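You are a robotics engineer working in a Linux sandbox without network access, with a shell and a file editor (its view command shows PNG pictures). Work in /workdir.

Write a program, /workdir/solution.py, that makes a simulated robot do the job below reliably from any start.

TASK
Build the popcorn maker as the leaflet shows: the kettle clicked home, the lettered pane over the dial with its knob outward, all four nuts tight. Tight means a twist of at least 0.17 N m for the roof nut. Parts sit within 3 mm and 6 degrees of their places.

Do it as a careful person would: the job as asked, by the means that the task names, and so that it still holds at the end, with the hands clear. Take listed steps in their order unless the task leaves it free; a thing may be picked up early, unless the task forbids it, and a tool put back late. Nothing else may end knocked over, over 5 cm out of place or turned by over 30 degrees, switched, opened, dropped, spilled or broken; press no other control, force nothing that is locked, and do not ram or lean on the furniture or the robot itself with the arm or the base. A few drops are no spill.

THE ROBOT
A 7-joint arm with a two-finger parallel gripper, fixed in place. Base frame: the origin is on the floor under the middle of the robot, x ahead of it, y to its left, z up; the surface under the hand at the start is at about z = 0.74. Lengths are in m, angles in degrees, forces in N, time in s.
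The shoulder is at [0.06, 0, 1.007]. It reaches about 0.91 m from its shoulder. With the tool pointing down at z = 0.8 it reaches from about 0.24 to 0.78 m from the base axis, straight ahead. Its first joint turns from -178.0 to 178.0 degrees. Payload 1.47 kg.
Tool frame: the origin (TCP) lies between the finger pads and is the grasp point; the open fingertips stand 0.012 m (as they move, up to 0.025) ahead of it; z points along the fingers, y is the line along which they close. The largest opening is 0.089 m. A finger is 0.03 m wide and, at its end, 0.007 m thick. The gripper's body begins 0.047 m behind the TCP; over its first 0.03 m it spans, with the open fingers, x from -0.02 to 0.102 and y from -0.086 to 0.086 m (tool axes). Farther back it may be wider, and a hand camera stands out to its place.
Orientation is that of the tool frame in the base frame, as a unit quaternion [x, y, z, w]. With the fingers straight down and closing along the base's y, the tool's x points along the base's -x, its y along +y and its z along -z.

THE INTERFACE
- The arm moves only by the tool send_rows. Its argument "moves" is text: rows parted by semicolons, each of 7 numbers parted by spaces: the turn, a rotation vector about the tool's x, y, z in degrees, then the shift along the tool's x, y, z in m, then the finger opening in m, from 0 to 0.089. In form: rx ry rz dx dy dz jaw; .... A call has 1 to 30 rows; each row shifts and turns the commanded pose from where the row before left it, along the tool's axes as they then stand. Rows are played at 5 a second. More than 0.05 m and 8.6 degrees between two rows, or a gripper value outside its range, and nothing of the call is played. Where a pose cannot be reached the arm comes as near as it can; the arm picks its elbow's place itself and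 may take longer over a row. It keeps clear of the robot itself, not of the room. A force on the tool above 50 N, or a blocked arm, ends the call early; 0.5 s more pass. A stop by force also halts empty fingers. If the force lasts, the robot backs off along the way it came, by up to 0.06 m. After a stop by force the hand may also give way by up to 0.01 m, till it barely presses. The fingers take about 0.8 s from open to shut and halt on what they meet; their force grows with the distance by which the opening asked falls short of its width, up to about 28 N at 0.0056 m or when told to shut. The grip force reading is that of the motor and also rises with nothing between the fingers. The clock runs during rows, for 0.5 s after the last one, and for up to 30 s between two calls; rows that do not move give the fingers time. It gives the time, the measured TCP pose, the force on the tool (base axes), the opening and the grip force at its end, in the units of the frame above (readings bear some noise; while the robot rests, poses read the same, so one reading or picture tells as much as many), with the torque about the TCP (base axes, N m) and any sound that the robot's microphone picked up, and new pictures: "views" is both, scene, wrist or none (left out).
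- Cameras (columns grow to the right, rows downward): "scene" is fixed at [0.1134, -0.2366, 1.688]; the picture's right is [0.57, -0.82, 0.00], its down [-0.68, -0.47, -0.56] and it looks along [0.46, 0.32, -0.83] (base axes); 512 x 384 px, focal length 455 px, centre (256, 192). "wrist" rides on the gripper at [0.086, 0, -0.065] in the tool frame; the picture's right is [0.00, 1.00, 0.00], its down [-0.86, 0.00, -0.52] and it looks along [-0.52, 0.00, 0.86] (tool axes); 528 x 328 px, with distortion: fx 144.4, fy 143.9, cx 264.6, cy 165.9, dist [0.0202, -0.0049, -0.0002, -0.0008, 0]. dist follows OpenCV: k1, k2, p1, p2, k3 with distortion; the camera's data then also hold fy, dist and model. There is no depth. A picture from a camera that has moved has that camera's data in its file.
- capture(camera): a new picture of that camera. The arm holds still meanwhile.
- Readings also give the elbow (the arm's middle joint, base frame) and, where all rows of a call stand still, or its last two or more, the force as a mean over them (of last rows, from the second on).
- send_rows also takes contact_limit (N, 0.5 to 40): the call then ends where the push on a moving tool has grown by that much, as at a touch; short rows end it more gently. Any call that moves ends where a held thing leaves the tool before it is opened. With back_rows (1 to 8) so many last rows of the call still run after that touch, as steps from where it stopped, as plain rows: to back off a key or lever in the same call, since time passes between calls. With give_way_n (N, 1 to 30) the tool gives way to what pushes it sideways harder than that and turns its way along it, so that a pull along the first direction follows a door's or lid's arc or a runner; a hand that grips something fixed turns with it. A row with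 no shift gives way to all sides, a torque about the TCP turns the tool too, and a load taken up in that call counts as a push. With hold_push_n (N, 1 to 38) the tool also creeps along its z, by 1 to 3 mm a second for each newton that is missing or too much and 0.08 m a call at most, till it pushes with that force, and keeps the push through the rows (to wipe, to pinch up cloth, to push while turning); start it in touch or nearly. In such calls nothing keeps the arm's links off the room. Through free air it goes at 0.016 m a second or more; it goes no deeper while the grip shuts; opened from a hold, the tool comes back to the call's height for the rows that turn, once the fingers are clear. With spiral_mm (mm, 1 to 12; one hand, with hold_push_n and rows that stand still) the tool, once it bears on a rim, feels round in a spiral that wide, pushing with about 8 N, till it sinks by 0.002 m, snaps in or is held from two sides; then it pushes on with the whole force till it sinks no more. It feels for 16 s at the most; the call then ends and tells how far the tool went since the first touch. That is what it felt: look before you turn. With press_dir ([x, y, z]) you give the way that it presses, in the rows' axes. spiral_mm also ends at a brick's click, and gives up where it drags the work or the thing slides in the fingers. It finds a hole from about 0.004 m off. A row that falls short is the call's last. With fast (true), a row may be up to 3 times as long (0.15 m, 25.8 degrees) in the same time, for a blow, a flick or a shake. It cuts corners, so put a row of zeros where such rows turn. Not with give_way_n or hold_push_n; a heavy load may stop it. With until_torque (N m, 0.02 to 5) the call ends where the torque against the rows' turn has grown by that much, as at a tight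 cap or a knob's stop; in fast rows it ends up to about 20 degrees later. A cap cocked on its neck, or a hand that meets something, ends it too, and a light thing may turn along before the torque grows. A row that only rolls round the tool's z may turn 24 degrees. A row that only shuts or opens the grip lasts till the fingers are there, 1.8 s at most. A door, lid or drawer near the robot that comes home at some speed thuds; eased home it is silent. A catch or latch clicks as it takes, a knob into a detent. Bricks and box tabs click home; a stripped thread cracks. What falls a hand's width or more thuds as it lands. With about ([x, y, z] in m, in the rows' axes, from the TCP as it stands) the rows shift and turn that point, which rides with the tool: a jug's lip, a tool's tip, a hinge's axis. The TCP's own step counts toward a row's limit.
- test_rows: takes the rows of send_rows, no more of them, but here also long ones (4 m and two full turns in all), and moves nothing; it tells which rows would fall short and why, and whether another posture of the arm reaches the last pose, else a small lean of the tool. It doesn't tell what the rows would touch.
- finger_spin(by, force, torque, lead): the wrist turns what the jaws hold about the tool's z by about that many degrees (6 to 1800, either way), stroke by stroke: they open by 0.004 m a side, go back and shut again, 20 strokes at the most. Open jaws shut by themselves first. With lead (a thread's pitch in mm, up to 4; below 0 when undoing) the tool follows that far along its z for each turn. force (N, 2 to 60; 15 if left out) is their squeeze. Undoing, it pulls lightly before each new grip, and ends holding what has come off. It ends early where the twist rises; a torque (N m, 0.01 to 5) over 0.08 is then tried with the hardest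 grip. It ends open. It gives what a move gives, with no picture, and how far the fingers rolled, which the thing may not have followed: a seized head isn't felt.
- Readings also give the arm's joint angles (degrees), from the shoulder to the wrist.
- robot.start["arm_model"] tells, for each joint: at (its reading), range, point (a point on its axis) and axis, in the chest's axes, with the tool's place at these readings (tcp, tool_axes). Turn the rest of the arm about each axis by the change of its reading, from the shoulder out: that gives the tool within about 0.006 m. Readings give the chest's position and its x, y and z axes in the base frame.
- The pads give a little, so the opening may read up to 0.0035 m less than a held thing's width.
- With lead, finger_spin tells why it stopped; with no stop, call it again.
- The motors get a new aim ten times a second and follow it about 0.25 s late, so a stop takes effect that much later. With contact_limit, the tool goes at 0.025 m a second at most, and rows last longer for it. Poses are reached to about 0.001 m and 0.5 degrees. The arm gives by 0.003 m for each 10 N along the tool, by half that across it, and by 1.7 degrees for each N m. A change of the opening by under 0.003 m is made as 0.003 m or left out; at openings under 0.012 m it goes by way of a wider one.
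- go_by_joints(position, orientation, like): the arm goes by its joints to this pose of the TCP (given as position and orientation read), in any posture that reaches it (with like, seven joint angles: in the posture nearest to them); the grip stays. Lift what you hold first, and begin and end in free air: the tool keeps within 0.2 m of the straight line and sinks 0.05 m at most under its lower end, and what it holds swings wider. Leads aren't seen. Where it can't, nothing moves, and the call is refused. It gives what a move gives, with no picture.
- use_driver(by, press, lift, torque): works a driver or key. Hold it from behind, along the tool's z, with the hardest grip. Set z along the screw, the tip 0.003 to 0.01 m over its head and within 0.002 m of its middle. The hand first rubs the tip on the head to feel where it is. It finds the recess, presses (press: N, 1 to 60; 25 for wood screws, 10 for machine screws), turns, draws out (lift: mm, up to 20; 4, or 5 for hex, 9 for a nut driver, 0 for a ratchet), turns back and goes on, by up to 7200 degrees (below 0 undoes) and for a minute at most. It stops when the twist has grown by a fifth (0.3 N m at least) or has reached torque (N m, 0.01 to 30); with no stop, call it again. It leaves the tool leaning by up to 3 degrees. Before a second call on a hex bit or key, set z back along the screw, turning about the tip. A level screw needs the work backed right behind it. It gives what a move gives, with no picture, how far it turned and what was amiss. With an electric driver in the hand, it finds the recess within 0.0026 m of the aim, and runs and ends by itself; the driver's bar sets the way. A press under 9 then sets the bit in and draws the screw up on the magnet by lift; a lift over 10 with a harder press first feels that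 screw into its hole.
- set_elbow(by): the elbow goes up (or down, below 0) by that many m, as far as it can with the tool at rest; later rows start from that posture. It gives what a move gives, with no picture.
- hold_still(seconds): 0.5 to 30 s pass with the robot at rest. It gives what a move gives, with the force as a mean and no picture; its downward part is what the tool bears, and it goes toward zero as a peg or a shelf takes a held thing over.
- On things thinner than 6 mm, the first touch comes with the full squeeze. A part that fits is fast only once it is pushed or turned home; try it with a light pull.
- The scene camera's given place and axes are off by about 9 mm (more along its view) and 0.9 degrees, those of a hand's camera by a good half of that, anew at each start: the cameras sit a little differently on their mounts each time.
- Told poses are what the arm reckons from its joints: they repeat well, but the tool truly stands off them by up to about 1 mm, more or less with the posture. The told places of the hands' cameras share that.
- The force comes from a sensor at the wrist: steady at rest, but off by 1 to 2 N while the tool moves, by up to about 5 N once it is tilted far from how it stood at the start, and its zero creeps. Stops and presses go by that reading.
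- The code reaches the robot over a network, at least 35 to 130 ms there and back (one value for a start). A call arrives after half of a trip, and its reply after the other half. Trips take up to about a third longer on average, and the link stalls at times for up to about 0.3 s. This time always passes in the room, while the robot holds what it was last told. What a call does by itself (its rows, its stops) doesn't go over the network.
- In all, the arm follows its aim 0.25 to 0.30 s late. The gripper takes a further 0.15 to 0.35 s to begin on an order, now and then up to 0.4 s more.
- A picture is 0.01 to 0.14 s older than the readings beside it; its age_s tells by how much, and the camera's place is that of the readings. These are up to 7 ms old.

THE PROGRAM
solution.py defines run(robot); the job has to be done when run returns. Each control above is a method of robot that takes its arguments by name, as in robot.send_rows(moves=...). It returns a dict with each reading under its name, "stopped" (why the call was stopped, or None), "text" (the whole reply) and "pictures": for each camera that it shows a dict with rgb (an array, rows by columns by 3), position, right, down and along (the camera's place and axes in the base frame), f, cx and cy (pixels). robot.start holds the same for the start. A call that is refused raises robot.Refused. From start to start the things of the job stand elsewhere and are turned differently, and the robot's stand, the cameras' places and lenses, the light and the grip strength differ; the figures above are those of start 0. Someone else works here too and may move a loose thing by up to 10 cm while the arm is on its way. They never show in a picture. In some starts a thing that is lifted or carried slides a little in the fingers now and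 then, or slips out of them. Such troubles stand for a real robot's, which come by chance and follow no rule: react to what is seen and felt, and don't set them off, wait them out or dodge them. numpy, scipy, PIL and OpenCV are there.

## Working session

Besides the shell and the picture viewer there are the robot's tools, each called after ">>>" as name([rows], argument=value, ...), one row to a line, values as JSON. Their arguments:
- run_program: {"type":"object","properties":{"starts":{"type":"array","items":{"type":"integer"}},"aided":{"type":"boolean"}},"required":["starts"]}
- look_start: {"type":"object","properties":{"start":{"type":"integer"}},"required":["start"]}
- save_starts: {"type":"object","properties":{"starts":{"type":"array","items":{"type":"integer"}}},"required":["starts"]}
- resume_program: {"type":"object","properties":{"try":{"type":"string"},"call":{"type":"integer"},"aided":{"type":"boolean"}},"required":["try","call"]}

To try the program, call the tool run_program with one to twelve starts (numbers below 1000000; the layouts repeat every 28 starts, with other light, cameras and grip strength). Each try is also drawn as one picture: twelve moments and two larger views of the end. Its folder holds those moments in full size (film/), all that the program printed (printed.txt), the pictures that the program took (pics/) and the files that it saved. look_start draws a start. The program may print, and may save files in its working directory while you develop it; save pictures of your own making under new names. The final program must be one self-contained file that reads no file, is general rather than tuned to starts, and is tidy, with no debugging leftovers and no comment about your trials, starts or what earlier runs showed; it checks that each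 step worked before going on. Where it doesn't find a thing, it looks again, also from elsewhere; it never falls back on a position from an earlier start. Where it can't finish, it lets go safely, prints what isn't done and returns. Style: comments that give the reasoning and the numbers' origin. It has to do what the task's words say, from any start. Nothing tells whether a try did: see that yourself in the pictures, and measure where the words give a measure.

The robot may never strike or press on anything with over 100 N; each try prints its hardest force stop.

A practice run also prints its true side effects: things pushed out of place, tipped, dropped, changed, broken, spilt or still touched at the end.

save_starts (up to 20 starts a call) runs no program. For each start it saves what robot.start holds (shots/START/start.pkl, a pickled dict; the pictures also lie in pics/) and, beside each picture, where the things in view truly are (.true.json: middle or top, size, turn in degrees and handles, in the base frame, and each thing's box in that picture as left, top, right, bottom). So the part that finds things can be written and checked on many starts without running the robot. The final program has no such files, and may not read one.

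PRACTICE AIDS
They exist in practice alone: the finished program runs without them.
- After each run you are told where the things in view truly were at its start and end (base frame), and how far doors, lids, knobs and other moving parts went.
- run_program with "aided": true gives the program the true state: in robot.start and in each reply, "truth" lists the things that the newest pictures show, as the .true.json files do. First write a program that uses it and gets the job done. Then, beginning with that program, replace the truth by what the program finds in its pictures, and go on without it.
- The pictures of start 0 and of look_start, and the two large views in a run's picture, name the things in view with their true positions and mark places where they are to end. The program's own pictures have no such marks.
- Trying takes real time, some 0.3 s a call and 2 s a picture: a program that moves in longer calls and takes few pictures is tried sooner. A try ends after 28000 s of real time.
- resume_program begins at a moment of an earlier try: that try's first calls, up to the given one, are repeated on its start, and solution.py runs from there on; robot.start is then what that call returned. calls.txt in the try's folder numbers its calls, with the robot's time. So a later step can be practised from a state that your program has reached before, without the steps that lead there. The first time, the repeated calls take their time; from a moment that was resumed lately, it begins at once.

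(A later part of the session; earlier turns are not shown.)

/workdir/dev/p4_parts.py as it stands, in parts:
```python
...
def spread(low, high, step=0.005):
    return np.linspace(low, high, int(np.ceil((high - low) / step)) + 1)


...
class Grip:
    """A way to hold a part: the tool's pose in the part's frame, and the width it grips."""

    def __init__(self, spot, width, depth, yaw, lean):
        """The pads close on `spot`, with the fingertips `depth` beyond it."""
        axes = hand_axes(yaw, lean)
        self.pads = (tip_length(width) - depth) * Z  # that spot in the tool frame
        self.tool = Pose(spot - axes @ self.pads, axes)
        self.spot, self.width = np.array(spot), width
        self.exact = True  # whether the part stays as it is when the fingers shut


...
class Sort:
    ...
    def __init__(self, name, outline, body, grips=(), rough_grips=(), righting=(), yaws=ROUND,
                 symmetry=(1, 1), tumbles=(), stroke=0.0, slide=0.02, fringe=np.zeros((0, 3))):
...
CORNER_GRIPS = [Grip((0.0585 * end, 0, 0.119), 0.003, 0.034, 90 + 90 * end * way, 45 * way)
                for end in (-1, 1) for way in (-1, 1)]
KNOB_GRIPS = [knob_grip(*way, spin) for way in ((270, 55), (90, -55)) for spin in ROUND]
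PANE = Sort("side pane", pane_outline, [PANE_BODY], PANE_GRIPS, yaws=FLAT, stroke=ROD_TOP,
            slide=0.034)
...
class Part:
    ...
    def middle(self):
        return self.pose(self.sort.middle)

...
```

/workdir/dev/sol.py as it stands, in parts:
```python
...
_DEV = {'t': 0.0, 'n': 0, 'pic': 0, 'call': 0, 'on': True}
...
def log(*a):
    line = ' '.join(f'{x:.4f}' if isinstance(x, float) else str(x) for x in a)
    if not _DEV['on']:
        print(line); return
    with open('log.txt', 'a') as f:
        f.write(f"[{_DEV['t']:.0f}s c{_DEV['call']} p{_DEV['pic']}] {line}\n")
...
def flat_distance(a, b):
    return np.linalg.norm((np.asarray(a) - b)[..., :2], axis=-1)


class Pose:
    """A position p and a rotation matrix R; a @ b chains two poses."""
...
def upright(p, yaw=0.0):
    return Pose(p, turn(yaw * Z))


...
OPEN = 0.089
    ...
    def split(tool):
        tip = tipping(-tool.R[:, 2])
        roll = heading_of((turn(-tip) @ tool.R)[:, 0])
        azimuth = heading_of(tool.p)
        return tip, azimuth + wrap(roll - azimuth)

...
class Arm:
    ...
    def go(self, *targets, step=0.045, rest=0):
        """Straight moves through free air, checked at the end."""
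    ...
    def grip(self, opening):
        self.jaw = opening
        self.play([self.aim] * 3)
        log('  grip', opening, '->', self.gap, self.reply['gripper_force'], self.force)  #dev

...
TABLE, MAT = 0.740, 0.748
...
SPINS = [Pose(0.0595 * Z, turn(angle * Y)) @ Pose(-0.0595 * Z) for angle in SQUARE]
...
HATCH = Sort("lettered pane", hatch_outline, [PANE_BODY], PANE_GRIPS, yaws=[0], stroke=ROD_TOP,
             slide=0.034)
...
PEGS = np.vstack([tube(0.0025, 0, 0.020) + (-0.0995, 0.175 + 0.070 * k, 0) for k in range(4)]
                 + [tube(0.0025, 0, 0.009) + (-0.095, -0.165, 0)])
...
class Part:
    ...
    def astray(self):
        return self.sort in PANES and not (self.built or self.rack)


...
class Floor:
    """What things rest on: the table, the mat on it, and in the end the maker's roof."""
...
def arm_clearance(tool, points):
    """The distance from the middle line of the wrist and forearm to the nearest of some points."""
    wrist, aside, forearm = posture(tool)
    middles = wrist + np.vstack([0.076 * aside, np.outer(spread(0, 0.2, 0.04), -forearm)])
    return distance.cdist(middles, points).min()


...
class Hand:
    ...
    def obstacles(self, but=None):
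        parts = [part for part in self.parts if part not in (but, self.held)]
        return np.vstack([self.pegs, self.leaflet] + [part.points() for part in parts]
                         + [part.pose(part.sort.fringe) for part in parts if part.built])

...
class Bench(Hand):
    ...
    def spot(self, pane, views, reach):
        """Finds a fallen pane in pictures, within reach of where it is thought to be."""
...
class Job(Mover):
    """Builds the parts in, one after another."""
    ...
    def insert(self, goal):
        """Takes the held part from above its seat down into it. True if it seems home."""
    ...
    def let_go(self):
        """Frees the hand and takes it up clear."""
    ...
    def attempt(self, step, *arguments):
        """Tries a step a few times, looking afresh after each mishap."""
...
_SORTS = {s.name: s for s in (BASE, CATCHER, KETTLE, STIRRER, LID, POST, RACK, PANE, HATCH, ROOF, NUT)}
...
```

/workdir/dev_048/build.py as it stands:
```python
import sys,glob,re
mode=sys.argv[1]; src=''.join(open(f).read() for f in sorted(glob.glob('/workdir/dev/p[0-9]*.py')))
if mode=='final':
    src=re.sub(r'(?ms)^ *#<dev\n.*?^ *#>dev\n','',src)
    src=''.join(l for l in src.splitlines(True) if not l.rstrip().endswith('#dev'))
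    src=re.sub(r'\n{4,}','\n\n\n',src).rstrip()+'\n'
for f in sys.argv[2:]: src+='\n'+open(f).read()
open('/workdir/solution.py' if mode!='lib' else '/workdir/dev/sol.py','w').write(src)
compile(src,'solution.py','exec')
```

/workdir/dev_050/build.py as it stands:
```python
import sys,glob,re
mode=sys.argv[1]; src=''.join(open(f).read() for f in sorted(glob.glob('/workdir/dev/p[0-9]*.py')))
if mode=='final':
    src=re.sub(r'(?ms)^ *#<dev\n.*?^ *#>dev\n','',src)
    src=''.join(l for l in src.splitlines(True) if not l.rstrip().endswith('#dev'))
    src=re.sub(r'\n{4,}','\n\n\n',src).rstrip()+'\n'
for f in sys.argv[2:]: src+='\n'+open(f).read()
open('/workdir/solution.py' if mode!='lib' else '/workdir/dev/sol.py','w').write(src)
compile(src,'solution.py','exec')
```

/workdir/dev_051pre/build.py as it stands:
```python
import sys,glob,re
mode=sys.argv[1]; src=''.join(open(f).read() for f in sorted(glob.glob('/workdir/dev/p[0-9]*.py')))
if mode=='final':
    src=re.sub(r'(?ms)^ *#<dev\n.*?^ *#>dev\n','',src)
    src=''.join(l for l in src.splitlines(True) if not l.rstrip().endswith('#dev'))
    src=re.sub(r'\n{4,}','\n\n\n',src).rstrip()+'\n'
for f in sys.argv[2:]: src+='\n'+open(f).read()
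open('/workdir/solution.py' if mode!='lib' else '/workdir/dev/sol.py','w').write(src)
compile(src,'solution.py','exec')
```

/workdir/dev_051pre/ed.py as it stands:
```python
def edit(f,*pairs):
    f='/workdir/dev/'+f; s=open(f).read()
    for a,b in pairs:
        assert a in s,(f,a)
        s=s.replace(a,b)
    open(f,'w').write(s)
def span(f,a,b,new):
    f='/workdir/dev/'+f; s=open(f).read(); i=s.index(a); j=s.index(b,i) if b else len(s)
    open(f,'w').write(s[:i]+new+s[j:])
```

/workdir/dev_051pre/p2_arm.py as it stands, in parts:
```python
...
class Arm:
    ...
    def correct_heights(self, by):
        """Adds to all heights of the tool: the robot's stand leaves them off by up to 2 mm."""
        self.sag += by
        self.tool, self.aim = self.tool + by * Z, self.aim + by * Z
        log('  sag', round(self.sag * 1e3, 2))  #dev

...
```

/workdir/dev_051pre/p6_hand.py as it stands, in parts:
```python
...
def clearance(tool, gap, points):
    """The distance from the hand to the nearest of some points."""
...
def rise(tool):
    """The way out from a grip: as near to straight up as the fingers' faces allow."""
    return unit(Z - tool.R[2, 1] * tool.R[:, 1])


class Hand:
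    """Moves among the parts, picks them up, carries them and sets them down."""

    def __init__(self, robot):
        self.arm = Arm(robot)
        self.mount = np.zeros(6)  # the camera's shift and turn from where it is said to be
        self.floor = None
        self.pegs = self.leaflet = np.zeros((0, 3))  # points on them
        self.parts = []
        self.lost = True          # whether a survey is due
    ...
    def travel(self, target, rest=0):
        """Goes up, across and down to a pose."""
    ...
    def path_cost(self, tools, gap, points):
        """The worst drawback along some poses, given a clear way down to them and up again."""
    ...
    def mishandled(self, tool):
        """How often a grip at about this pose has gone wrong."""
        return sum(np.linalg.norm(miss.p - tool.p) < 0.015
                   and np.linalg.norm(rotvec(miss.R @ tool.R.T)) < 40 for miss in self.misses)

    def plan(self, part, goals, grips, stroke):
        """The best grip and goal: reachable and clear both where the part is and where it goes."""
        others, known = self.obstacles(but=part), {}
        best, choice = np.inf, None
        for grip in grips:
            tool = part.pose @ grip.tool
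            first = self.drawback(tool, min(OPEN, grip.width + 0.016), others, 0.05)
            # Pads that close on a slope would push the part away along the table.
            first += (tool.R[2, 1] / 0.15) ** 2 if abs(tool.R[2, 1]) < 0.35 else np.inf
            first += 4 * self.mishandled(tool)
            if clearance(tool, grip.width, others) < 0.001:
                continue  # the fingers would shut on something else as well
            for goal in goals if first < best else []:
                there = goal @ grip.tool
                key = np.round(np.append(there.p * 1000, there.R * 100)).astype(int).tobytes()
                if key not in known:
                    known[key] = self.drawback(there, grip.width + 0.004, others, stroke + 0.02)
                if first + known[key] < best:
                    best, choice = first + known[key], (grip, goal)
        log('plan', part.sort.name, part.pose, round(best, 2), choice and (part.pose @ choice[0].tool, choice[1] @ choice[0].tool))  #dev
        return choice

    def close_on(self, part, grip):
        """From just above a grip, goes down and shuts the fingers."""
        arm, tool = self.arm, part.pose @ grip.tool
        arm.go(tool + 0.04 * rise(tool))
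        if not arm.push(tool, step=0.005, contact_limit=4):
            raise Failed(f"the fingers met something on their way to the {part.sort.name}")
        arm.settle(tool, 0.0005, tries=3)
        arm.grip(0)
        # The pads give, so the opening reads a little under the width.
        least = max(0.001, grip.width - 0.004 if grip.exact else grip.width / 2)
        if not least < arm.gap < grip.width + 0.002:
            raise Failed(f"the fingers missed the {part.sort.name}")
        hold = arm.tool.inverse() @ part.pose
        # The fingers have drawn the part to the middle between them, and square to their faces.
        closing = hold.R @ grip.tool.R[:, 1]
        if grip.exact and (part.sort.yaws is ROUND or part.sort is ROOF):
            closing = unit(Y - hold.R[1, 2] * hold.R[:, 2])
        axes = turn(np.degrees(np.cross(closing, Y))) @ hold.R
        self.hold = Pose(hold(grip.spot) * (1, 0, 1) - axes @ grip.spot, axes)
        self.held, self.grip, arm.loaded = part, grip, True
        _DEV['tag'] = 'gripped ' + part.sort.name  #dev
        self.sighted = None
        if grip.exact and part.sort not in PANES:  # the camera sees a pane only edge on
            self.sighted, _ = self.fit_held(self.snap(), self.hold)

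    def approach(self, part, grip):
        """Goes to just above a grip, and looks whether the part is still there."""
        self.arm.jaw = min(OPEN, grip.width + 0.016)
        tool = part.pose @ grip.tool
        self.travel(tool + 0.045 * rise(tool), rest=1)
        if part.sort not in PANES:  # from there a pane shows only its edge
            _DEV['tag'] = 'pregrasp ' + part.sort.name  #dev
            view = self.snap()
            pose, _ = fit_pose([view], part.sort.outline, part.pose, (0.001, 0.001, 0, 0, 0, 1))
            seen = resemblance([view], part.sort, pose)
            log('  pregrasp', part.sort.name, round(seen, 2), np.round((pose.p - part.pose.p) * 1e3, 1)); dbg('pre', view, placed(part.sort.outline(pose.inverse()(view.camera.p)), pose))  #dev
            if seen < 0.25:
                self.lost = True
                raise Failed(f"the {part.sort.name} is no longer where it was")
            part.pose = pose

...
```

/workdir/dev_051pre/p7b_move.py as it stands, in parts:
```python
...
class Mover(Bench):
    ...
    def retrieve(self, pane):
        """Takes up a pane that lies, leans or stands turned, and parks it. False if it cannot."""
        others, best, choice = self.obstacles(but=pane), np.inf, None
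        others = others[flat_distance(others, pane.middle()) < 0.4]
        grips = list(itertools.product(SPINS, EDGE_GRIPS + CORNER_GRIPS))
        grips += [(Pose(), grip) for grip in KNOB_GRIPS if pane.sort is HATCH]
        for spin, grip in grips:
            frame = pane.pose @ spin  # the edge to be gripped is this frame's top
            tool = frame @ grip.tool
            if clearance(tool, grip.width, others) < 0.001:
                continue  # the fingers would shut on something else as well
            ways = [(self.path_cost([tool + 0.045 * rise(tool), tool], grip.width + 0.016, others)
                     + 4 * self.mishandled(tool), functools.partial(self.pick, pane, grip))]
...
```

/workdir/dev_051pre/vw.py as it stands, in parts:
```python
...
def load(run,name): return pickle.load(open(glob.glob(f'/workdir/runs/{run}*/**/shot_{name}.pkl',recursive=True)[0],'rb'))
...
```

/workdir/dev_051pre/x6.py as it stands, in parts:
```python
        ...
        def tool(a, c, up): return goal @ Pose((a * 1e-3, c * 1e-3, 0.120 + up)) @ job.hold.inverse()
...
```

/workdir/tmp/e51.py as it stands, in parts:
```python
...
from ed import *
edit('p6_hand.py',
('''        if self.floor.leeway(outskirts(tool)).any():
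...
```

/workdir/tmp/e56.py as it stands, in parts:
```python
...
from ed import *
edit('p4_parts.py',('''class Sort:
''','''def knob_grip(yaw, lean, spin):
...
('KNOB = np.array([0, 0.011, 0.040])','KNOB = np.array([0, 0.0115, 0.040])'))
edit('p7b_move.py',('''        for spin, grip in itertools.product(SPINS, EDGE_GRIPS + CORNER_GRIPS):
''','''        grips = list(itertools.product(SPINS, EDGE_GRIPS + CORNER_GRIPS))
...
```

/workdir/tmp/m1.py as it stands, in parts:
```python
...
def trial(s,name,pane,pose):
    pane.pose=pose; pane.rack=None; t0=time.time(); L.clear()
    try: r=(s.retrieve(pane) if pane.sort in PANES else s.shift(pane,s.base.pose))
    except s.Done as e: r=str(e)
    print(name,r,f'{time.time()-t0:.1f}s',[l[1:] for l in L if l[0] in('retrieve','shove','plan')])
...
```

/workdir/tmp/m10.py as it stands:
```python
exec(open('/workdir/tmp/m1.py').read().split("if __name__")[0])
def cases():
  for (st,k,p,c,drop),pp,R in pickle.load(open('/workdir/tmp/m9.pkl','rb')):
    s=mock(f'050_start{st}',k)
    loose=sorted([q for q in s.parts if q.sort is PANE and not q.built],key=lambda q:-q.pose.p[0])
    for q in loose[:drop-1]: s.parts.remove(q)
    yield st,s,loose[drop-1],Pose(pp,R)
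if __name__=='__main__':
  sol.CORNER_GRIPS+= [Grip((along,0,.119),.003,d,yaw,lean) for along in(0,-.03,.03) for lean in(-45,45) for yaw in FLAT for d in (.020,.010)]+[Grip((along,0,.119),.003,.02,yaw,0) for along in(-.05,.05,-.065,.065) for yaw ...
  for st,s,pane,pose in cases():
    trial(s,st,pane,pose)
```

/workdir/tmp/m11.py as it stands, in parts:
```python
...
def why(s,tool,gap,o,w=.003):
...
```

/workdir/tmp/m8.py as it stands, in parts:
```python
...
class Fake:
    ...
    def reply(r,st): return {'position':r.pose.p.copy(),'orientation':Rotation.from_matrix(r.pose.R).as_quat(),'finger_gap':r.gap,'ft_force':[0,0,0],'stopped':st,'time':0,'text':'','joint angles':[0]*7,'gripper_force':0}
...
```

```bash
cd /workdir && grep -n "rise(" dev/p*.py | cut -c1-150; python3 - <<'EOF'
import sys,re; sys.path.insert(0,'dev')
from ed import *
edit('p4_parts.py',('''    def __init__(self, spot, width, depth, yaw, lean):
        """The pads close on `spot`, with the fingertips `depth` beyond it."""
''','''    def __init__(self, spot, width, depth, yaw, lean, head_on=False):
        """The pads close on `spot`, with the fingertips `depth` beyond it.

        The hand comes to it from above, or if `head_on` along its fingers.
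        """
'''),('''        self.spot, self.width = np.array(spot), width
''','''        self.spot, self.width, self.head_on = np.array(spot), width, head_on
'''),('''KNOB_GRIPS = [''','''# For one that leans on something: by an end that juts out, or from the side and low down,
# where there is room for a finger behind it.
END_GRIPS = [Grip((along, 0, 0.119), 0.003, 0.020, yaw, 0)
             for along in (-0.05, 0.05, -0.065, 0.065) for yaw in FLAT]
SIDE_GRIPS = [Grip((along, 0, 0.119), 0.003, depth, yaw, lean, head_on=True)
              for along in spread(-0.04, 0.04, 0.02) for depth in (0.020, 0.010)
              for yaw in FLAT for lean in (-60, -45, 45, 60)]
KNOB_GRIPS = ['''))
edit('p6_hand.py',('''class Hand:
''','''def short_of(tool, grip, way):
    """The tool's pose so far short of a grip that it takes at a pose."""
    return tool + way * (-tool.R[:, 2] if grip.head_on else rise(tool))


class Hand:
'''),('arm.go(tool + 0.04 * rise(tool))','arm.go(short_of(tool, grip, 0.04))'),('self.travel(tool + 0.045 * rise(tool), rest=1)','self.travel(short_of(tool, grip, 0.045), rest=1)'))
edit('p7b_move.py',('''EDGE_GRIPS + CORNER_GRIPS))''','''EDGE_GRIPS + CORNER_GRIPS + END_GRIPS + SIDE_GRIPS))'''),
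('''            if clearance(tool, grip.width, others) < 0.001:
                continue  # the fingers would shut on something else as well
            ways = [(self.path_cost([tool + 0.045 * rise(tool), tool], grip.width + 0.016, others)
                     + 4 * self.mishandled(tool), functools.partial(self.pick, pane, grip))]
''','''            if clearance(tool, grip.width, others) < 0.001:
                continue  # the fingers would shut on something else as well
            path = [short_of(tool, grip, way) for way in (0.045, 0.02, 0)]
            weak = grip in END_GRIPS or grip in SIDE_GRIPS
            ways = [(self.path_cost(path, grip.width + 0.016, others) + 4 * self.mishandled(tool)
                     + 3 * weak, functools.partial(self.pick, pane, grip))]
'''))
EOF
python3 dev/build.py lib; cat > tmp/m13.py <<'EOF'
exec(open('/workdir/tmp/m10.py').read().split("if __name__=='__main__':\n  sol")[0])
for st,s,pane,pose in cases():
    if st==255: break
    trial(s,st,pane,pose)
    if st==250:
        s.parts.remove([q for q in s.parts if q.sort is PANE and abs(q.middle()[0]-.647)<.01][0]); trial(s,st,pane,pose)
    sf=s.stand_for; s.stand_for=lambda *a:(0,); trial(s,'  no stand',pane,pose)
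EOF
python3 tmp/m13.py
```

```text
dev/p6_hand.py:44:def rise(tool):
dev/p6_hand.py:209:        arm.go(tool + 0.04 * rise(tool))
dev/p6_hand.py:235:        self.travel(tool + 0.045 * rise(tool), rest=1)
dev/p6_hand.py:313:        arm.go(arm.aim + 0.03 * rise(arm.aim), step=0.01)
dev/p7b_move.py:254:            ways = [(self.path_cost([tool + 0.045 * rise(tool), tool], grip.width + 0.016, others)
250 False 0.6s [(inf, None)]
250 pick 0.6s [(np.float64(9.85), ('pick', <0.7018 -0.1553 0.8695 yaw -89.7 tilt 165.8>, array([-0.065,  0.   ,  0.119]), ()))]
  no stand pick 0.6s [(np.float64(7.79), ('pick', <0.7018 -0.1553 0.8695 yaw -89.7 tilt 165.8>, array([-0.065,  0.   ,  0.119]), ()))]
252 False 1.5s [(inf, None)]
  no stand False 1.5s [(inf, None)]
254 False 1.0s [(inf, None)]
  no stand False 1.0s [(inf, None)]
256 pick 2.1s [(np.float64(8.67), ('pick', <0.5640 -0.1038 0.7911 yaw -133.9 tilt 130.7>, array([0.02 , 0.   , 0.119]), ()))]
  no stand pick 1.9s [(np.float64(6.04), ('pick', <0.5640 -0.1038 0.7911 yaw -133.9 tilt 130.7>, array([0.02 , 0.   , 0.119]), ()))]
259 False 0.9s [(inf, None)]
  no stand False 0.9s [(inf, None)]
```

```bash
cd /workdir && grep -n "0\.016" dev/p6*.py dev/p7*.py dev/p8*.py | cut -c1-150; python3 - <<'EOF'
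import sys,re; sys.path.insert(0,'dev')
from ed import *
edit('p4_parts.py',('''        The hand comes to it from above, or if `head_on` along its fingers.
''','''        The hand comes to it from above or, `head_on`, along its fingers and less wide open.
'''),('''        self.exact = True''','''        self.opening = width + (0.009 if head_on else 0.016)
        self.exact = True'''))
for f in ('p6_hand.py','p7b_move.py'):
    s=open('dev/'+f).read(); s=s.replace('min(OPEN, grip.width + 0.016)','grip.opening').replace('grip.width + 0.016','grip.opening'); open('dev/'+f,'w').write(s)
EOF
python3 dev/build.py lib; python3 tmp/m13.py
```

```text
dev/p6_hand.py:195:            first = self.drawback(tool, min(OPEN, grip.width + 0.016), others, 0.05)
dev/p6_hand.py:238:        self.arm.jaw = min(OPEN, grip.width + 0.016)
dev/p7b_move.py:85:                    and self.drawback(pose @ grip.tool, grip.width + 0.016, others, 0.05) < 4):
dev/p7b_move.py:128:                    or min(self.drawback(there @ grip.tool, grip.width + 0.016, others, 0.05)
dev/p7b_move.py:256:            ways = [(self.path_cost(path, grip.width + 0.016, others) + 4 * self.mishandled(tool)
250 False 0.6s [(inf, None)]
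250 pick 0.6s [(np.float64(9.85), ('pick', <0.7018 -0.1553 0.8695 yaw -89.7 tilt 165.8>, array([-0.065,  0.   ,  0.119]), ()))]
  no stand pick 0.6s [(np.float64(7.79), ('pick', <0.7018 -0.1553 0.8695 yaw -89.7 tilt 165.8>, array([-0.065,  0.   ,  0.119]), ()))]
252 False 1.5s [(inf, None)]
  no stand False 1.5s [(inf, None)]
254 False 1.0s [(inf, None)]
  no stand False 1.0s [(inf, None)]
256 pick 2.1s [(np.float64(8.48), ('pick', <0.5594 -0.1120 0.7797 yaw -133.9 tilt 130.7>, array([0.04 , 0.   , 0.119]), ()))]
  no stand pick 2.0s [(np.float64(5.89), ('pick', <0.5594 -0.1120 0.7797 yaw -133.9 tilt 130.7>, array([0.04 , 0.   , 0.119]), ()))]
259 False 0.9s [(inf, None)]
  no stand False 0.9s [(inf, None)]
```

```bash
cd /workdir && cat > tmp/m14.py <<'EOF'
src=open('/workdir/tmp/m11.py').read().split("for st,s,pane,pose")[0]; exec(src)
for st,s,pane,pose in cases():
    if st not in(259,254): continue
    pane.pose=pose; pane.rack=None; o=s.obstacles(but=pane); o=o[flat_distance(o,pane.middle())<.4]; print(st)
    for i,spin in enumerate(SPINS):
        for g in SIDE_GRIPS:
            t=pose@spin@g.tool; w=why(s,t,.012,o)
            if w not in('tilt','shut','open','reach'):
                P=[short_of(t,g,x) for x in(.045,.02,0)]
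                print('  ',w,i,g.spot[0],t,[why(s,q,.012,o) for q in P],[round(arm_clearance(q,o),3) for q in P],[round(clearance(q+z*Z,.012,o),4) for q in (P[0],t) for z in (0,.03,.06,.1)])
EOF
python3 tmp/m14.py | sed 's/0\.\([0-9]\)/.\1/g; s/np.float64//g'
```

```text
254
   floor 1 .04 <.5590 -.3116 .7795 yaw 78.3 tilt 144.0> ['ok', 'path', 'floor'] [(.131), (.116), (.107)] [(.011), (.0135), (.0159), (.0352), (.0026), (.0048), (.0068), (.0172)]
259
   wall 1 .019999999999999997 <.6365 -.2385 .7979 yaw -57.1 tilt 122.7> ['wall', 'wall', 'wall'] [(.211), (.187), (.168)] [(.013), (.0141), (.0154), (.0406), (.0047), (.0043), (.0041), (.0242)]
   arm 3 -.02 <.6389 -.1069 .7957 yaw 71.2 tilt 133.7> ['shut', 'arm', 'arm'] [(.083), (.066), (.057)] [(.0), (.0), (.0), (.0109), (.0015), (.0108), (.0109), (.0113)]
   arm 3 -.02 <.6335 -.1021 .8026 yaw 71.2 tilt 133.7> ['shut', 'arm', 'arm'] [(.091), (.072), (.061)] [(.0), (.0), (.0), (.0109), (.0015), (.0084), (.0085), (.0111)]
   arm 3 .0 <.6265 -.1074 .8114 yaw 71.2 tilt 133.7> ['shut', 'ok', 'arm'] [(.103), (.085), (.073)] [(.0), (.0), (.0003), (.0204), (.0052), (.0057), (.0068), (.0204)]
   path 3 .0 <.6211 -.1026 .8183 yaw 71.2 tilt 133.7> ['shut', 'path', 'path'] [(.111), (.091), (.078)] [(.0), (.0), (.0003), (.0224), (.0056), (.0064), (.0078), (.0204)]
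   path 3 .019999999999999997 <.6087 -.1031 .8340 yaw 71.2 tilt 133.7> ['shut', 'ok', 'path'] [(.131), (.111), (.097)] [(.0), (.0), (.0093), (.0371), (.0025), (.0037), (.0093), (.0316)]
```

```bash
cd /workdir && cat > dev/stage6.py <<'EOF'
CASES = {449: ('049_start236', 1, 236, []), 887: ('050_start256', 9, 502, [(PANE, (.386, -.259)), (PANE, (.619, -.073))]),
         882: ('050_start258', 11, 509, [(HATCH, (.6, -.316))]), 804: ('050_start250', 9, 479, [])}
def run(robot):
    try:
        job = Job(robot); s = job; t = s.arm.reply['time']; name, k, call, drops = CASES[min(CASES, key=lambda c: abs(c - t))]
        d = _pk.load(open(_gl.glob(f'/workdir/runs/{name}/ck_{k:02d}_*')[0], 'rb'))
        s.arm.correct_heights(d['sag']); s.mount, _DEV['call'], s.leaflet, s.surveys, s.drawn = d['mount'], call, d['leaflet'], d['surveys'], 1
        s.lost = False; s.floor = Floor.__new__(Floor); s.floor.pose = Pose(*d['floor']); s.pegs = s.floor.pose(PEGS)
        s.parts = [Part(_SORTS[n], Pose(*p)) for n, p, _, _ in d['parts']]
        for part, (_, _, built, rack) in zip(s.parts, d['parts']):
            part.built = built; part.certainty = 1.0
            if rack is not None: part.rack = s.parts[rack]
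        s.base = s.parts[0]; left = [(_SORTS[n], [Pose(*x) for x in v]) for n, v in d['left']]
        log('case', name, t, s.arm.tool, s.arm.aim)
        for sort, xy in drops:
            if any(p.astray() and flat_distance(p.middle(), np.array([*xy, 0])) < 0.05 for p in s.parts): continue
            p = max((p for p in s.parts if p.sort is sort and p.rack and not p.built), key=lambda p: p.pose.p[0])
            p.pose, p.rack, p.certainty = upright((*xy, MAT)), None, 0.0
        fetch = job.fetch
        def once(sort, vacant):
            job.n = getattr(job, 'n', 0) + 1
            if job.n > 2: raise Exception('enough')
            return fetch(sort, vacant)
        job.fetch = once
        print(job.attempt(job.build_in, *left[0])); job.let_go()
    except Exception: log(_tb.format_exc()); print(_tb.format_exc()[-200:])
EOF
python3 dev/build.py dev dev/stage6.py; sed -n '/^class Arm/,/def correct_heights/p' dev/p2_arm.py | head -60; sed -n 236p runs/049_start236/calls.txt;  sed -n 502p runs/050_start256/calls.txt; sed -n 509p runs/050_start258/calls.txt; sed -n 479p runs/050_start250/calls.txt
```

```text
class Arm:
    """Moves the tool by poses in the base frame.

    Rows add to the robot's own aim, which it does not report. `aim` is our reckoning of it.
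    """

    def __init__(self, robot):
        self.robot = robot
        self.jaw = min(OPEN, robot.start["finger_gap"])
        self.loaded = False  # whether the fingers are meant to be holding something
        self.sounds = []
        self.sag = 0.0       # what the heights that the robot tells are found to lack
        self._read(robot.start)
        self._resync()

    def _read(self, reply):
        self.reply = reply
        self.tool = Pose(reply["position"] + self.sag * Z,
                         Rotation.from_quat(reply["orientation"]).as_matrix())
        self.gap = reply["finger_gap"]
        self.force = np.array(reply["ft_force"])
        self.stopped = reply["stopped"]
        self.sounds.append(str(reply.get("heard")))
        _DEV['t'] = reply['time']  #dev

    def _resync(self):
        self.aim, self.arrivals = self.tool, 1

    def correct_heights(self, by):
236 449.3 s capture
502 887.2 s capture
509 881.8 s capture
479 803.7 s send_rows
```

>>> resume_program(try="049_start236", call=236, aided=true)

```text
start 236: the program ran to its end; ended at 643 s after 102 calls; force stops 0; side effects: none; picture: runs/051_start236/film.png
truly, at the start (base frame, m): popcorn maker base middle [0.664, 0.058, 0.839], turned -90.0 degrees; popcorn catcher middle [0.633, 0.271, 0.76], turned -114.0 degrees; kernel stirrer middle [0.528, -0.029, 0.764], turned -21.0 degrees; kettle lid middle [0.589, -0.149, 0.759], turned -137.0 degrees; corner post middle [0.52, 0.442, 0.81], turned -90.0 degrees; corner post middle [0.521, 0.372, 0.81], turned -90.0 degrees; corner post middle [0.521, 0.302, 0.81], turned -90.0 degrees; corner post middle [0.522, 0.232, 0.81], turned -90.0 degrees; side pane middle [0.728, -0.262, 0.807], turned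 -90.0 degrees; side pane middle [0.663, -0.262, 0.807], turned -90.0 degrees; side pane middle [0.598, -0.263, 0.807], turned -90.0 degrees; hatch pane middle [0.527, -0.263, 0.807], turned -90.0 degrees; popcorn maker roof middle [0.676, 0.446, 0.767], turned -175.0 degrees; popping kettle middle [0.744, -0.155, 0.772], turned -72.0 degrees; roof nut middle [0.39, 0.075, 0.749], turned -139.0 degrees; roof nut middle [0.532, 0.152, 0.757], turned -176.0 degrees
truly, at the end (base frame, m): popcorn maker base middle [0.624, 0.054, 0.839], turned -89.0 degrees; popcorn catcher middle [0.628, 0.054, 0.81], turned -179.0 degrees; kernel stirrer middle [0.441, -0.37, 0.756], turned -61.0 degrees; kettle lid middle [0.589, -0.149, 0.759], turned -137.0 degrees; corner post middle [0.52, 0.442, 0.81], turned -90.0 degrees; corner post middle [0.52, 0.372, 0.81], turned -90.0 degrees; corner post middle [0.521, 0.302, 0.81], turned -90.0 degrees; corner post middle [0.522, 0.232, 0.81], turned -90.0 degrees; side pane middle [0.728, -0.262, 0.807], turned -90.0 degrees; side pane middle [0.663, -0.262, 0.807], turned -90.0 degrees; side pane middle [0.598, -0.263, 0.807], turned -90.0 degrees; hatch pane middle [0.526, -0.263, 0.807], turned -90.0 degrees; popcorn maker roof middle [0.676, 0.446, 0.767], turned -175.0 degrees; popping kettle middle [0.628, 0.054, 0.85], turned 160.0 degrees; roof nut middle [0.39, 0.075, 0.749], turned -139.0 degrees; roof nut middle [0.381, 0.19, 0.752], turned -151.0 degrees
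True
```

>>> resume_program(try="050_start256", call=502, aided=true)

```text
start 256: the program ran to its end; ended at 1076 s after 97 calls; force stops 0; side effects: none; picture: runs/052_start256/film.png
truly, at the start (base frame, m): popcorn maker base middle [0.664, 0.04, 0.839], turned -90.0 degrees; popcorn catcher middle [0.678, 0.21, 0.76], turned -90.0 degrees; kernel stirrer middle [0.429, 0.034, 0.756], turned 175.0 degrees; kettle lid middle [0.544, -0.129, 0.761], turned -162.0 degrees; corner post middle [0.523, 0.425, 0.81], turned -90.0 degrees; corner post middle [0.523, 0.355, 0.81], turned -90.0 degrees; corner post middle [0.523, 0.285, 0.81], turned -90.0 degrees; corner post middle [0.523, 0.215, 0.81], turned -90.0 degrees; side pane middle [0.731, -0.28, 0.807], turned -90.0 degrees; side pane middle [0.666, -0.28, 0.807], turned -90.0 degrees; side pane middle [0.601, -0.28, 0.807], turned -90.0 degrees; hatch pane middle [0.525, -0.28, 0.807], turned -90.0 degrees; popcorn maker roof middle [0.668, 0.375, 0.767], turned -90.0 degrees; popping kettle middle [0.747, -0.101, 0.772], turned -70.0 degrees; roof nut middle [0.428, -0.071, 0.749], turned 23.0 degrees; roof nut middle [0.431, 0.204, 0.749], turned 88.0 degrees
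truly, at the end (base frame, m): popcorn maker base middle [0.624, 0.04, 0.839], turned -89.0 degrees; popcorn catcher middle [0.628, 0.04, 0.81], turned -89.0 degrees; kettle lid middle [0.628, 0.04, 0.88], turned -132.0 degrees; corner post middle [0.562, 0.104, 0.856], turned -88.0 degrees; corner post middle [0.564, -0.026, 0.856], turned -87.0 degrees; corner post middle [0.694, -0.024, 0.856], turned -90.0 degrees; corner post middle [0.693, 0.106, 0.856], turned -90.0 degrees; side pane middle [0.386, -0.259, 0.741], turned -153.0 degrees; side pane middle [0.63, -0.024, 0.857], turned 1.0 degrees; side pane middle [0.628, 0.105, 0.857], turned 1.0 degrees; hatch pane middle [0.523, -0.28, 0.807], turned -90.0 degrees; popcorn maker roof middle [0.668, 0.375, 0.767], turned -90.0 degrees; popping kettle middle [0.628, 0.04, 0.85], turned -54.0 degrees; roof nut middle [0.428, -0.071, 0.749], turned 23.0 degrees; roof nut middle [0.431, 0.204, 0.749], turned 88.0 degrees; roof nut middle [0.42, -0.35, 0.749], turned 37.0 degrees
True
```

```bash
cd /workdir; ls -lt runs | head -4
```

```text
total 612
drwxr-xr-x 4 agent agent  4096 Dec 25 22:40 052_start256
drwxr-xr-x 4 agent agent  4096 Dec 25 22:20 051_start236
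drwxr-xr-x 4 agent agent  4096 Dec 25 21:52 050_start258
```

```bash
cd /workdir; grep "kettle\|MISHAP\|held\|touch" runs/051_start236/log.txt | grep -v "cand\|rec " | sed 's/0\.\([0-9]\)/.\1/g' | cut -c1-200; grep "spot\|retrieve\|park\|hangs\|MISHAP\|plan\|gauge\|entered\|grip 0 " runs/052_start256/log.txt | sed 's/0\.\([0-9]\)/.\1/g' | cut -c1-200
```

```text
[461s c243 p3] inspect kettle <.7408 -.1474 .7480 yaw .0 tilt .0> .0400 [-2.1  7.8  0. ]
[482s c262 p11] found kettle <.7200 .2107 .7760 yaw 16.6 tilt 9.0> .4600
[523s c269 p14] inspect kettle <.7202 .2110 .7760 yaw 161.5 tilt 9.0> .4200 [-.2  .4  0. ]
[523s c269 p14] plan kettle <.7202 .2110 .7760 yaw 161.5 tilt 9.0> inf None
[523s c269 p14] plan kettle <.7202 .2110 .7760 yaw 161.5 tilt 9.0> 2.5700 (<.7291 .2375 .7856 yaw 71.5 tilt 18.0>, <.3972 .3729 .7776 yaw 132.8 tilt 18.0>)
[527s c271 p15]   pregrasp kettle .9200 [ .1 -.1  0. ]
[539s c279 p17]   held kettle like .9500 1.0000  d [-0.   0.  -.3] -.5000 TRUE [-.1  1.  -.1] tilt 90 vs 90
[558s c290 p20] inspect kettle <.4173 .3540 .7680 yaw -137.4 tilt 9.0> .6900 [ .1  1.  -.4]
[558s c290 p20] plan kettle <.4173 .3540 .7680 yaw -137.4 tilt 9.0> 5.4700 (<.3872 .3867 .7796 yaw 132.6 tilt 138.0>, <.3888 .4271 .7844 yaw 15.0 tilt 132.0>)
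[567s c293 p21]   pregrasp kettle .9300 [.9 0.  0. ]
[581s c301 p23]   held kettle like .8800 .8900  d [-.5 -.2 -.9] -2.5000 TRUE [.4 .8 1. ] tilt 0 vs 0
[602s c312 p26] inspect kettle <.4009 .4301 .7400 yaw .0 tilt .0> .6000 [ .3 -.3  .6]
[602s c312 p26] plan kettle <.4009 .4301 .7400 yaw .0 tilt .0> .0000 (<.4009 .4301 .7896 yaw 45.0 tilt 18.0>, <.6273 .0535 .8756 yaw .6 tilt 18.0>)
[607s c314 p27]   pregrasp kettle .5900 [ .3 -.1  0. ]
[620s c322 p29]   held kettle like .7700 .7700  d [ .1 -0.   0. ] .0000 TRUE [ .2  .8 -.7] tilt 0 vs 0
[636s c333 p29]   touch 1.5000
[921s c521 p8] spot side pane (array([ .6181, -.0737,  .8021]), <.6285 -.0985 .7491 yaw -158.2 tilt 26.9>) .5000
[921s c521 p8] plan side pane <.6285 -.0985 .7499 yaw -158.2 tilt 26.9> inf None
[921s c521 p8] retrieve 8.5300 ('pick', <.5629 -.1040 .7875 yaw -133.7 tilt 128.8>, array([.02 , 0.   , .119]), ())
[943s c528 p8]   grip 0 -> .0028 25.5000 [.6 1.1 .5]
[945s c529 p8] park <.5977 -.2397 .7680 yaw 9.0 tilt 2.0> <.5977 -.1957 .8312 yaw 9.0 tilt 154.9>
[961s c532 p8]   hangs 1.1000
[969s c539 p8]   entered [-0. -0.  0.]
[996s c554 p13] spot side pane (array([ .5969, -.2523,  .8186]), <.5962 -.2396 .7604 yaw 89.1 tilt 12.3>) .5700
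[996s c554 p13] plan side pane <.5962 -.2396 .7620 yaw 89.1 tilt 12.3> .6000 (<.5975 -.2632 .8699 yaw -9.9 tilt 167.7>, <.6277 .1049 .9085 yaw .7 tilt 18.0>)
[1012s c559 p13]   grip 0 -> .0032 24.5000 [ 1.9  .9 -.2]
[1035s c571 p14]   gauge -1.9000 .1800
[1055s c588 p14]   entered [.0012 0.     0.    ]
[1067s c593 p14]   grip 0 -> .0000 22.7000 [ .2  .7 -.2]
```

```bash
cd /workdir && python3 dev/build.py final && awk 'length>100{print FILENAME": "FNR": "length}' solution.py; wc solution.py; cat dev/p1_head.py; sed -n '75,201p' dev/p2_arm.py; sed -n 22,70p dev/p6_hand.py
```

```text
solution.py: 763: 131
solution.py: 1012: 103
solution.py: 1056: 101
solution.py: 1200: 133
solution.py: 1950: 101
solution.py: 1997: 106
solution.py: 2226: 102
solution.py: 2487: 102
  2489  15144 119557 solution.py
"""Builds the popcorn maker in the order of its leaflet.

The hand camera is calibrated on the maker's base. Every part is then found, measured by
fitting its known edges to close pictures, gripped, measured again in the fingers, felt into
its place, and checked there.

Lengths are in m, angles in degrees, forces in N. The sizes of the parts and of the hand were
measured in calibrated pictures; the other figures of the robot come from its description.
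"""
import contextlib
import functools
import itertools

import cv2
import numpy as np
from scipy import ndimage
from scipy.spatial import distance
from scipy.spatial.transform import Rotation

#<dev
import json as _json, os as _os, time as _time
cv2.setNumThreads(1)
np.set_printoptions(precision=4, suppress=True, linewidth=200)
_DEV = {'t': 0.0, 'n': 0, 'pic': 0, 'call': 0, 'on': True}
_KEYS = {'time','position','orientation','ft_force','ft_torque','finger_gap','gripper_force','joint angles','elbow','chest position','chest axes','stopped','text','pictures','truth','taken','mean force',"joints allow a turn about the tool's z of"}
def log(*a):
    line = ' '.join(f'{x:.4f}' if isinstance(x, float) else str(x) for x in a)
    if not _DEV['on']:
        print(line); return
    with open('log.txt', 'a') as f:
        f.write(f"[{_DEV['t']:.0f}s c{_DEV['call']} p{_DEV['pic']}] {line}\n")
def dbg(name, view, E, size=300, pad=14):
    if len(E) == 0 or _DEV.get('nodbg'): return
    uv = view.project(E[:, :3]); lo, hi = uv.min(0) - pad, uv.max(0) + pad
    c = (lo + hi) / 2; s = size / min(500, (hi - lo).max())
    M = np.array([[s, 0, size / 2 - s * c[0]], [0, s, size / 2 - s * c[1]]])
    im = cv2.warpAffine(np.ascontiguousarray(view.rgb[..., ::-1]).astype(np.uint8), M, (size, size), flags=cv2.INTER_CUBIC)
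    for p in uv @ M[:, :2].T + M[:, 2]:
        if abs(p).max() < 2000: cv2.circle(im, (int(p[0] * 8), int(p[1] * 8)), 6, (0, 255, 0), -1, cv2.LINE_AA, 3)
    _DEV['n'] += 1
    cv2.putText(im, f"{_DEV['n']} p{getattr(view,'number',0)} {name}", (2, 12), 0, 0.42, (255, 0, 255), 1, cv2.LINE_AA)
    if _DEV['on']: cv2.imwrite(f"dbg_{_DEV['n']:03d}.jpg", im)
    else: _DEV.setdefault('ims', []).append(im)
#>dev

# ---------------------------------------------------------------------------- geometry

X, Y, Z = np.eye(3)
DOWN = np.diag([1.0, -1.0, -1.0])  # fingers down, the camera on the side away from the robot


class Failed(Exception):
    """A step did not work."""


def turn(vector):
    """The rotation matrix of a rotation vector in degrees."""
    return cv2.Rodrigues(np.radians(np.asarray(vector, float)))[0]


def rotvec(matrix):
    return Rotation.from_matrix(matrix).as_rotvec(degrees=True)


def unit(vector):
    return vector / max(np.linalg.norm(vector), 1e-12)


def level(heading):
    """The level unit vector that points along a heading."""
    return np.array([np.cos(np.radians(heading)), np.sin(np.radians(heading)), 0.0])


def heading_of(vector):
    return np.degrees(np.arctan2(vector[1], vector[0]))


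def wrap(angle, period=360.0):
    return (angle + period / 2) % period - period / 2


def tipping(axis):
    """The shortest rotation, as a vector, that takes the vertical to this axis."""
    return unit(np.cross(Z, axis)) * np.degrees(np.arccos(np.clip(axis[2], -1, 1)))


def flat_distance(a, b):
    return np.linalg.norm((np.asarray(a) - b)[..., :2], axis=-1)


class Pose:
    """A position p and a rotation matrix R; a @ b chains two poses."""

    def __init__(self, p=(0, 0, 0), R=None):
        self.p = np.array(p, float)
        self.R = np.eye(3) if R is None else R

    def __matmul__(self, other):
        return Pose(self(other.p), self.R @ other.R)

    def __call__(self, points):
        return np.asarray(points, float) @ self.R.T + self.p

    def __add__(self, shift):
        return Pose(self.p + shift, self.R)

    def inverse(self):
        return Pose(-self.p @ self.R, self.R.T)

    def at_height(self, z):
        return self + (z - self.p[2]) * Z

    @property
    def yaw(self):
        return heading_of(self.R[:, 0])

    @property
    def tilt(self):
        return np.degrees(np.arccos(np.clip(self.R[2, 2], -1, 1)))
    #<dev
    def __repr__(self):
        return f'<{self.p[0]:.4f} {self.p[1]:.4f} {self.p[2]:.4f} yaw {self.yaw:.1f} tilt {self.tilt:.1f}>'
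    #>dev


def upright(p, yaw=0.0):
    return Pose(p, turn(yaw * Z))


def hand_axes(heading, lean=0.0):
    """Tool axes with the camera toward `heading`; a lean above 0 swings the fingers that way."""
    return turn(heading * Z) @ turn(-lean * Y) @ DOWN


        azimuth = heading_of(tool.p)
        return tip, azimuth + wrap(roll - azimuth)

    (tip_a, roll_a), (tip_b, roll_b) = split(a), split(b)
    angle = np.hypot(np.linalg.norm(tip_b - tip_a), roll_b - roll_a) * 1.05
    count = max(1, int(np.ceil(max(np.linalg.norm(b.p - a.p) / step, angle / turn_step))))
    return [Pose(a.p + s * (b.p - a.p),
                 turn(tip_a + s * (tip_b - tip_a)) @ hand_axes(roll_a + s * (roll_b - roll_a)))
            for s in np.arange(1, count + 1) / count]


class Arm:
    """Moves the tool by poses in the base frame.

    Rows add to the robot's own aim, which it does not report. `aim` is our reckoning of it.
    """

    def __init__(self, robot):
        self.robot = robot
        self.jaw = min(OPEN, robot.start["finger_gap"])
        self.loaded = False  # whether the fingers are meant to be holding something
        self.sounds = []
        self.sag = 0.0       # what the heights that the robot tells are found to lack
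        self._read(robot.start)
        self._resync()

    def _read(self, reply):
        self.reply = reply
        self.tool = Pose(reply["position"] + self.sag * Z,
                         Rotation.from_quat(reply["orientation"]).as_matrix())
        self.gap = reply["finger_gap"]
        self.force = np.array(reply["ft_force"])
        self.stopped = reply["stopped"]
        self.sounds.append(str(reply.get("heard")))
        _DEV['t'] = reply['time']  #dev

    def _resync(self):
        self.aim, self.arrivals = self.tool, 1

    def correct_heights(self, by):
        """Adds to all heights of the tool: the robot's stand leaves them off by up to 2 mm."""
        self.sag += by
        self.tool, self.aim = self.tool + by * Z, self.aim + by * Z
        log('  sag', round(self.sag * 1e3, 2))  #dev

    def call(self, name, **arguments):
        """Calls a control that leaves the robot's aim where the tool ends."""
        _DEV['call'] += 1  #dev
        self._read(getattr(self.robot, name)(**arguments))
        log(name, {k: v for k, v in arguments.items() if k != 'moves'}, self.tool, 'gap', self.gap, 'F', self.force, '|', self.stopped and self.stopped[:90], '|', ' / '.join(l for l in self.reply['text'].split('\n') if l.split(':')[0] not in ('time', 'position', 'orientation', 'ft_force', 'finger_gap', 'gripper_force', 'joint angles', 'elbow', 'chest position', 'chest axes', 'stopped') and not l.startswith(('joints allow','stopped in'))))  #dev
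        self._resync()
        return self.reply

    def play(self, poses, **options):
        """Sends one row for each pose. True if all of them were played."""
        for first in range(0, len(poses), 30):
            rows = []
            for pose in poses[first:first + 30]:
                move = self.aim.inverse() @ pose
                rows.append(" ".join(f"{v:.5f}" for v in (*rotvec(move.R), *move.p, self.jaw)))
                self.aim = pose
            _DEV['call'] += 1  #dev
            self._read(self.robot.send_rows(moves="; ".join(rows), **options))
            if 'hold_push_n' in options or 'give_way_n' in options or self.stopped or set(self.reply) - _KEYS: log('  rows', len(rows), options, 'off', np.round((self.tool.p - self.aim.p) * 1e3, 1), self.tool, 'gap', self.gap, 'F', self.force, '|', self.stopped and self.stopped[:90], '|', ' / '.join(l for l in self.reply['text'].split('\n') if l.split(':')[0] not in ('time', 'position', 'orientation', 'ft_force', 'finger_gap', 'gripper_force', 'joint angles', 'elbow', 'chest position', 'chest axes', 'stopped') and not l.startswith(('joints allow','stopped in'))))  #dev
            if self.stopped or "hold_push_n" in options or "give_way_n" in options:
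                self._resync()
            if self.stopped:
                if self.loaded and "left the tool" in self.stopped:
                    raise Failed("a part slipped out of the fingers")
                return False
        return True

    def push(self, target, step=0.002, **options):
        """A straight move that may meet something. True if it was not stopped."""
        return self.play(between(self.aim, target, step), **options)

    def go(self, *targets, step=0.045, rest=0):
        """Straight moves through free air, checked at the end."""
        for _ in range(3):
            poses = []
            for target in targets:
                poses += between(poses[-1] if poses else self.aim, target, step)
            if not self.play(poses + poses[-1:] * rest):
                if "left the tool" in self.stopped:
                    continue  # empty fingers have only come off something that they touched
                raise Failed(f"a move was stopped: {self.stopped}")
            miss = self.tool.p - self.aim.p
            twist = rotvec(self.tool.R @ self.aim.R.T)
            if np.linalg.norm(miss) < 0.004 and np.linalg.norm(twist) < 1.5:
                # The joints move in steps of about 1.5 mm at the tool, so each arrival is a
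                # noisy reading of the robot's aim: average them.
                self.arrivals = min(self.arrivals + 1, 8)
                self.aim = Pose(self.aim.p + miss / self.arrivals,
                                turn(twist / self.arrivals) @ self.aim.R)
                return
            log('  missed', targets[-1], miss, twist, self.reply['joint angles'])  #dev
            self._resync()
            targets = targets[-1:]
        raise Failed("the arm does not reach a pose")

    def settle(self, target, tolerance=0.0003, point=(0, 0, 0), tries=6):
        """Goes to a pose until a point that rides with the tool is sideways within tolerance.

        A slightly different height puts the joints on other steps, and so gives a new chance.
        """
        nudge = np.zeros(3)
        for attempt in range(tries):
            self.go(target + nudge, step=0.015)
            miss = (self.tool(point) - target(point)) * (1, 1, 0)
            if np.linalg.norm(miss) < tolerance * (1 + attempt / 6):
                break
            nudge = 0.5 * nudge * (1, 1, 0) - 0.6 * miss + 0.0007 * ((attempt + 1) % 3) * Z
        log('  settle', attempt, np.round(miss * 1e3, 2))  #dev

    def grip(self, opening):
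        self.jaw = opening
        self.play([self.aim] * 3)
        log('  grip', opening, '->', self.gap, self.reply['gripper_force'], self.force)  #dev

    def untwist(self, tool):
        """Goes to a pose high in free air, in the plain posture with the elbow on top."""
        _, bend, roll = wrist_state(tool)
        like = [heading_of(tool.p - SHOULDER), -10, 0, 120, 0, bend, roll]
        self.call("go_by_joints", position=tool.p.tolist(),
                  orientation=Rotation.from_matrix(tool.R).as_quat().tolist(),
                  like=[float(angle) for angle in like])

def hand_points(gap):
    return np.vstack([corners(box) for box in hand_boxes(gap)])


def outskirts(tool):
    """Points as far out to the sides as the open hand and the wrist's joints reach."""
    return np.vstack([tool(hand_points(OPEN)), tool(-0.247 * Z) + np.outer((-0.09, 0.09), Y)])


def within_reach(tool):
    """The pose, drawn in toward the robot or pushed out from it as far as the arm needs."""
    outward = level(heading_of(tool.p - SHOULDER))
    while wrist_state(tool)[0] < 0.012 and np.hypot(*tool.p[:2]) > 0.4:
        tool = tool + -0.004 * outward
    return tool


def viewpoint(camera, heading, lean):
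    axes = hand_axes(heading, lean)
    return within_reach(Pose(camera - axes @ CAMERA.p, axes))


def rise(tool):
    """The way out from a grip: as near to straight up as the fingers' faces allow."""
    return unit(Z - tool.R[2, 1] * tool.R[:, 1])


def short_of(tool, grip, way):
    """The tool's pose so far short of a grip that it takes at a pose."""
    return tool + way * (-tool.R[:, 2] if grip.head_on else rise(tool))


class Hand:
    """Moves among the parts, picks them up, carries them and sets them down."""

    def __init__(self, robot):
        self.arm = Arm(robot)
        self.mount = np.zeros(6)  # the camera's shift and turn from where it is said to be
        self.floor = None
        self.pegs = self.leaflet = np.zeros((0, 3))  # points on them
        self.parts = []
        self.lost = True          # whether a survey is due
        self.misses = []          # tool poses at which a grip went wrong
        self.held = None          # the part in the fingers,
        self.hold = None          # its pose in the tool frame,
        self.grip = None          # the way it was taken,
        self.sighted = None       # and where the camera sees it, which is off by a little

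    def snap(self):
```

```bash
cd /workdir && awk 'length>100{print FNR": "$0}' solution.py; python3 - <<'EOF'
import ast,re,collections
src=open('solution.py').read(); t=ast.parse(src)
names=collections.Counter(re.findall(r'[A-Za-z_]\w*',src))
for n in ast.walk(t):
    if isinstance(n,(ast.FunctionDef,ast.ClassDef)) and names[n.name]<2: print('unused',n.name)
    if isinstance(n,ast.Assign):
        for x in ast.walk(n.targets[0]):
            if isinstance(x,ast.Name) and names[x.id]<2: print('unused var',x.id)
            if isinstance(x,ast.Attribute) and names[x.attr]<2: print('unused attr',x.attr)
for f in ast.walk(t):
    if isinstance(f,ast.FunctionDef):
        seg=collections.Counter(x.id for x in ast.walk(f) if isinstance(x,ast.Name) and isinstance(x.ctx,ast.Load))
        for x in ast.walk(f):
            if isinstance(x,ast.Name) and isinstance(x.ctx,ast.Store) and not seg[x.id] and x.id!='_': print('local',f.name,x.id)
        for a in f.args.args:
            if not seg[a.arg] and a.arg not in('self','eye'): print('arg',f.name,a.arg)
EOF
grep -n "give_way\|self.force\|\.force" solution.py
```

```text
763:     rough_grips: only for moving them about; righting: for standing up one that lies. yaws: turns that leave them the same in their
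1012:             score[flat_distance(self.field, self.field[cell]) < np.clip(sort.radius, 0.022, 0.04)] = -1
1056:         under = self.roof.p[2] if self.roof and beside(self.roof, place) < 0 else self.height(points)
1200:     hidden(eye) gives patches to leave out. Random poses are hung on spots that have the colour in all pictures, and the best of them
1950:         stages = [(0, depth), *((pitch * k / 6, depth + 0.002) for k in range(1, 7)), (pitch, 0.022)]
1997:                             key=lambda pose: self.drawback(pose @ TIPPING_GRIP.tool, 0.041, others, 0.05))
2226:             if self.in_the_way(part, site) or part.sort is NUT and (gap < 0.07 or part.pose.tilt > 4):
2487:         print("Not built in: " + ", ".join(f"{len(seats)} {sort.name}" for sort, seats in left) + ".")
unused __matmul__
unused __call__
unused __add__
arg model fresh
211:        self.force = np.array(reply["ft_force"])
238:            if self.stopped or "hold_push_n" in options or "give_way_n" in options:
```

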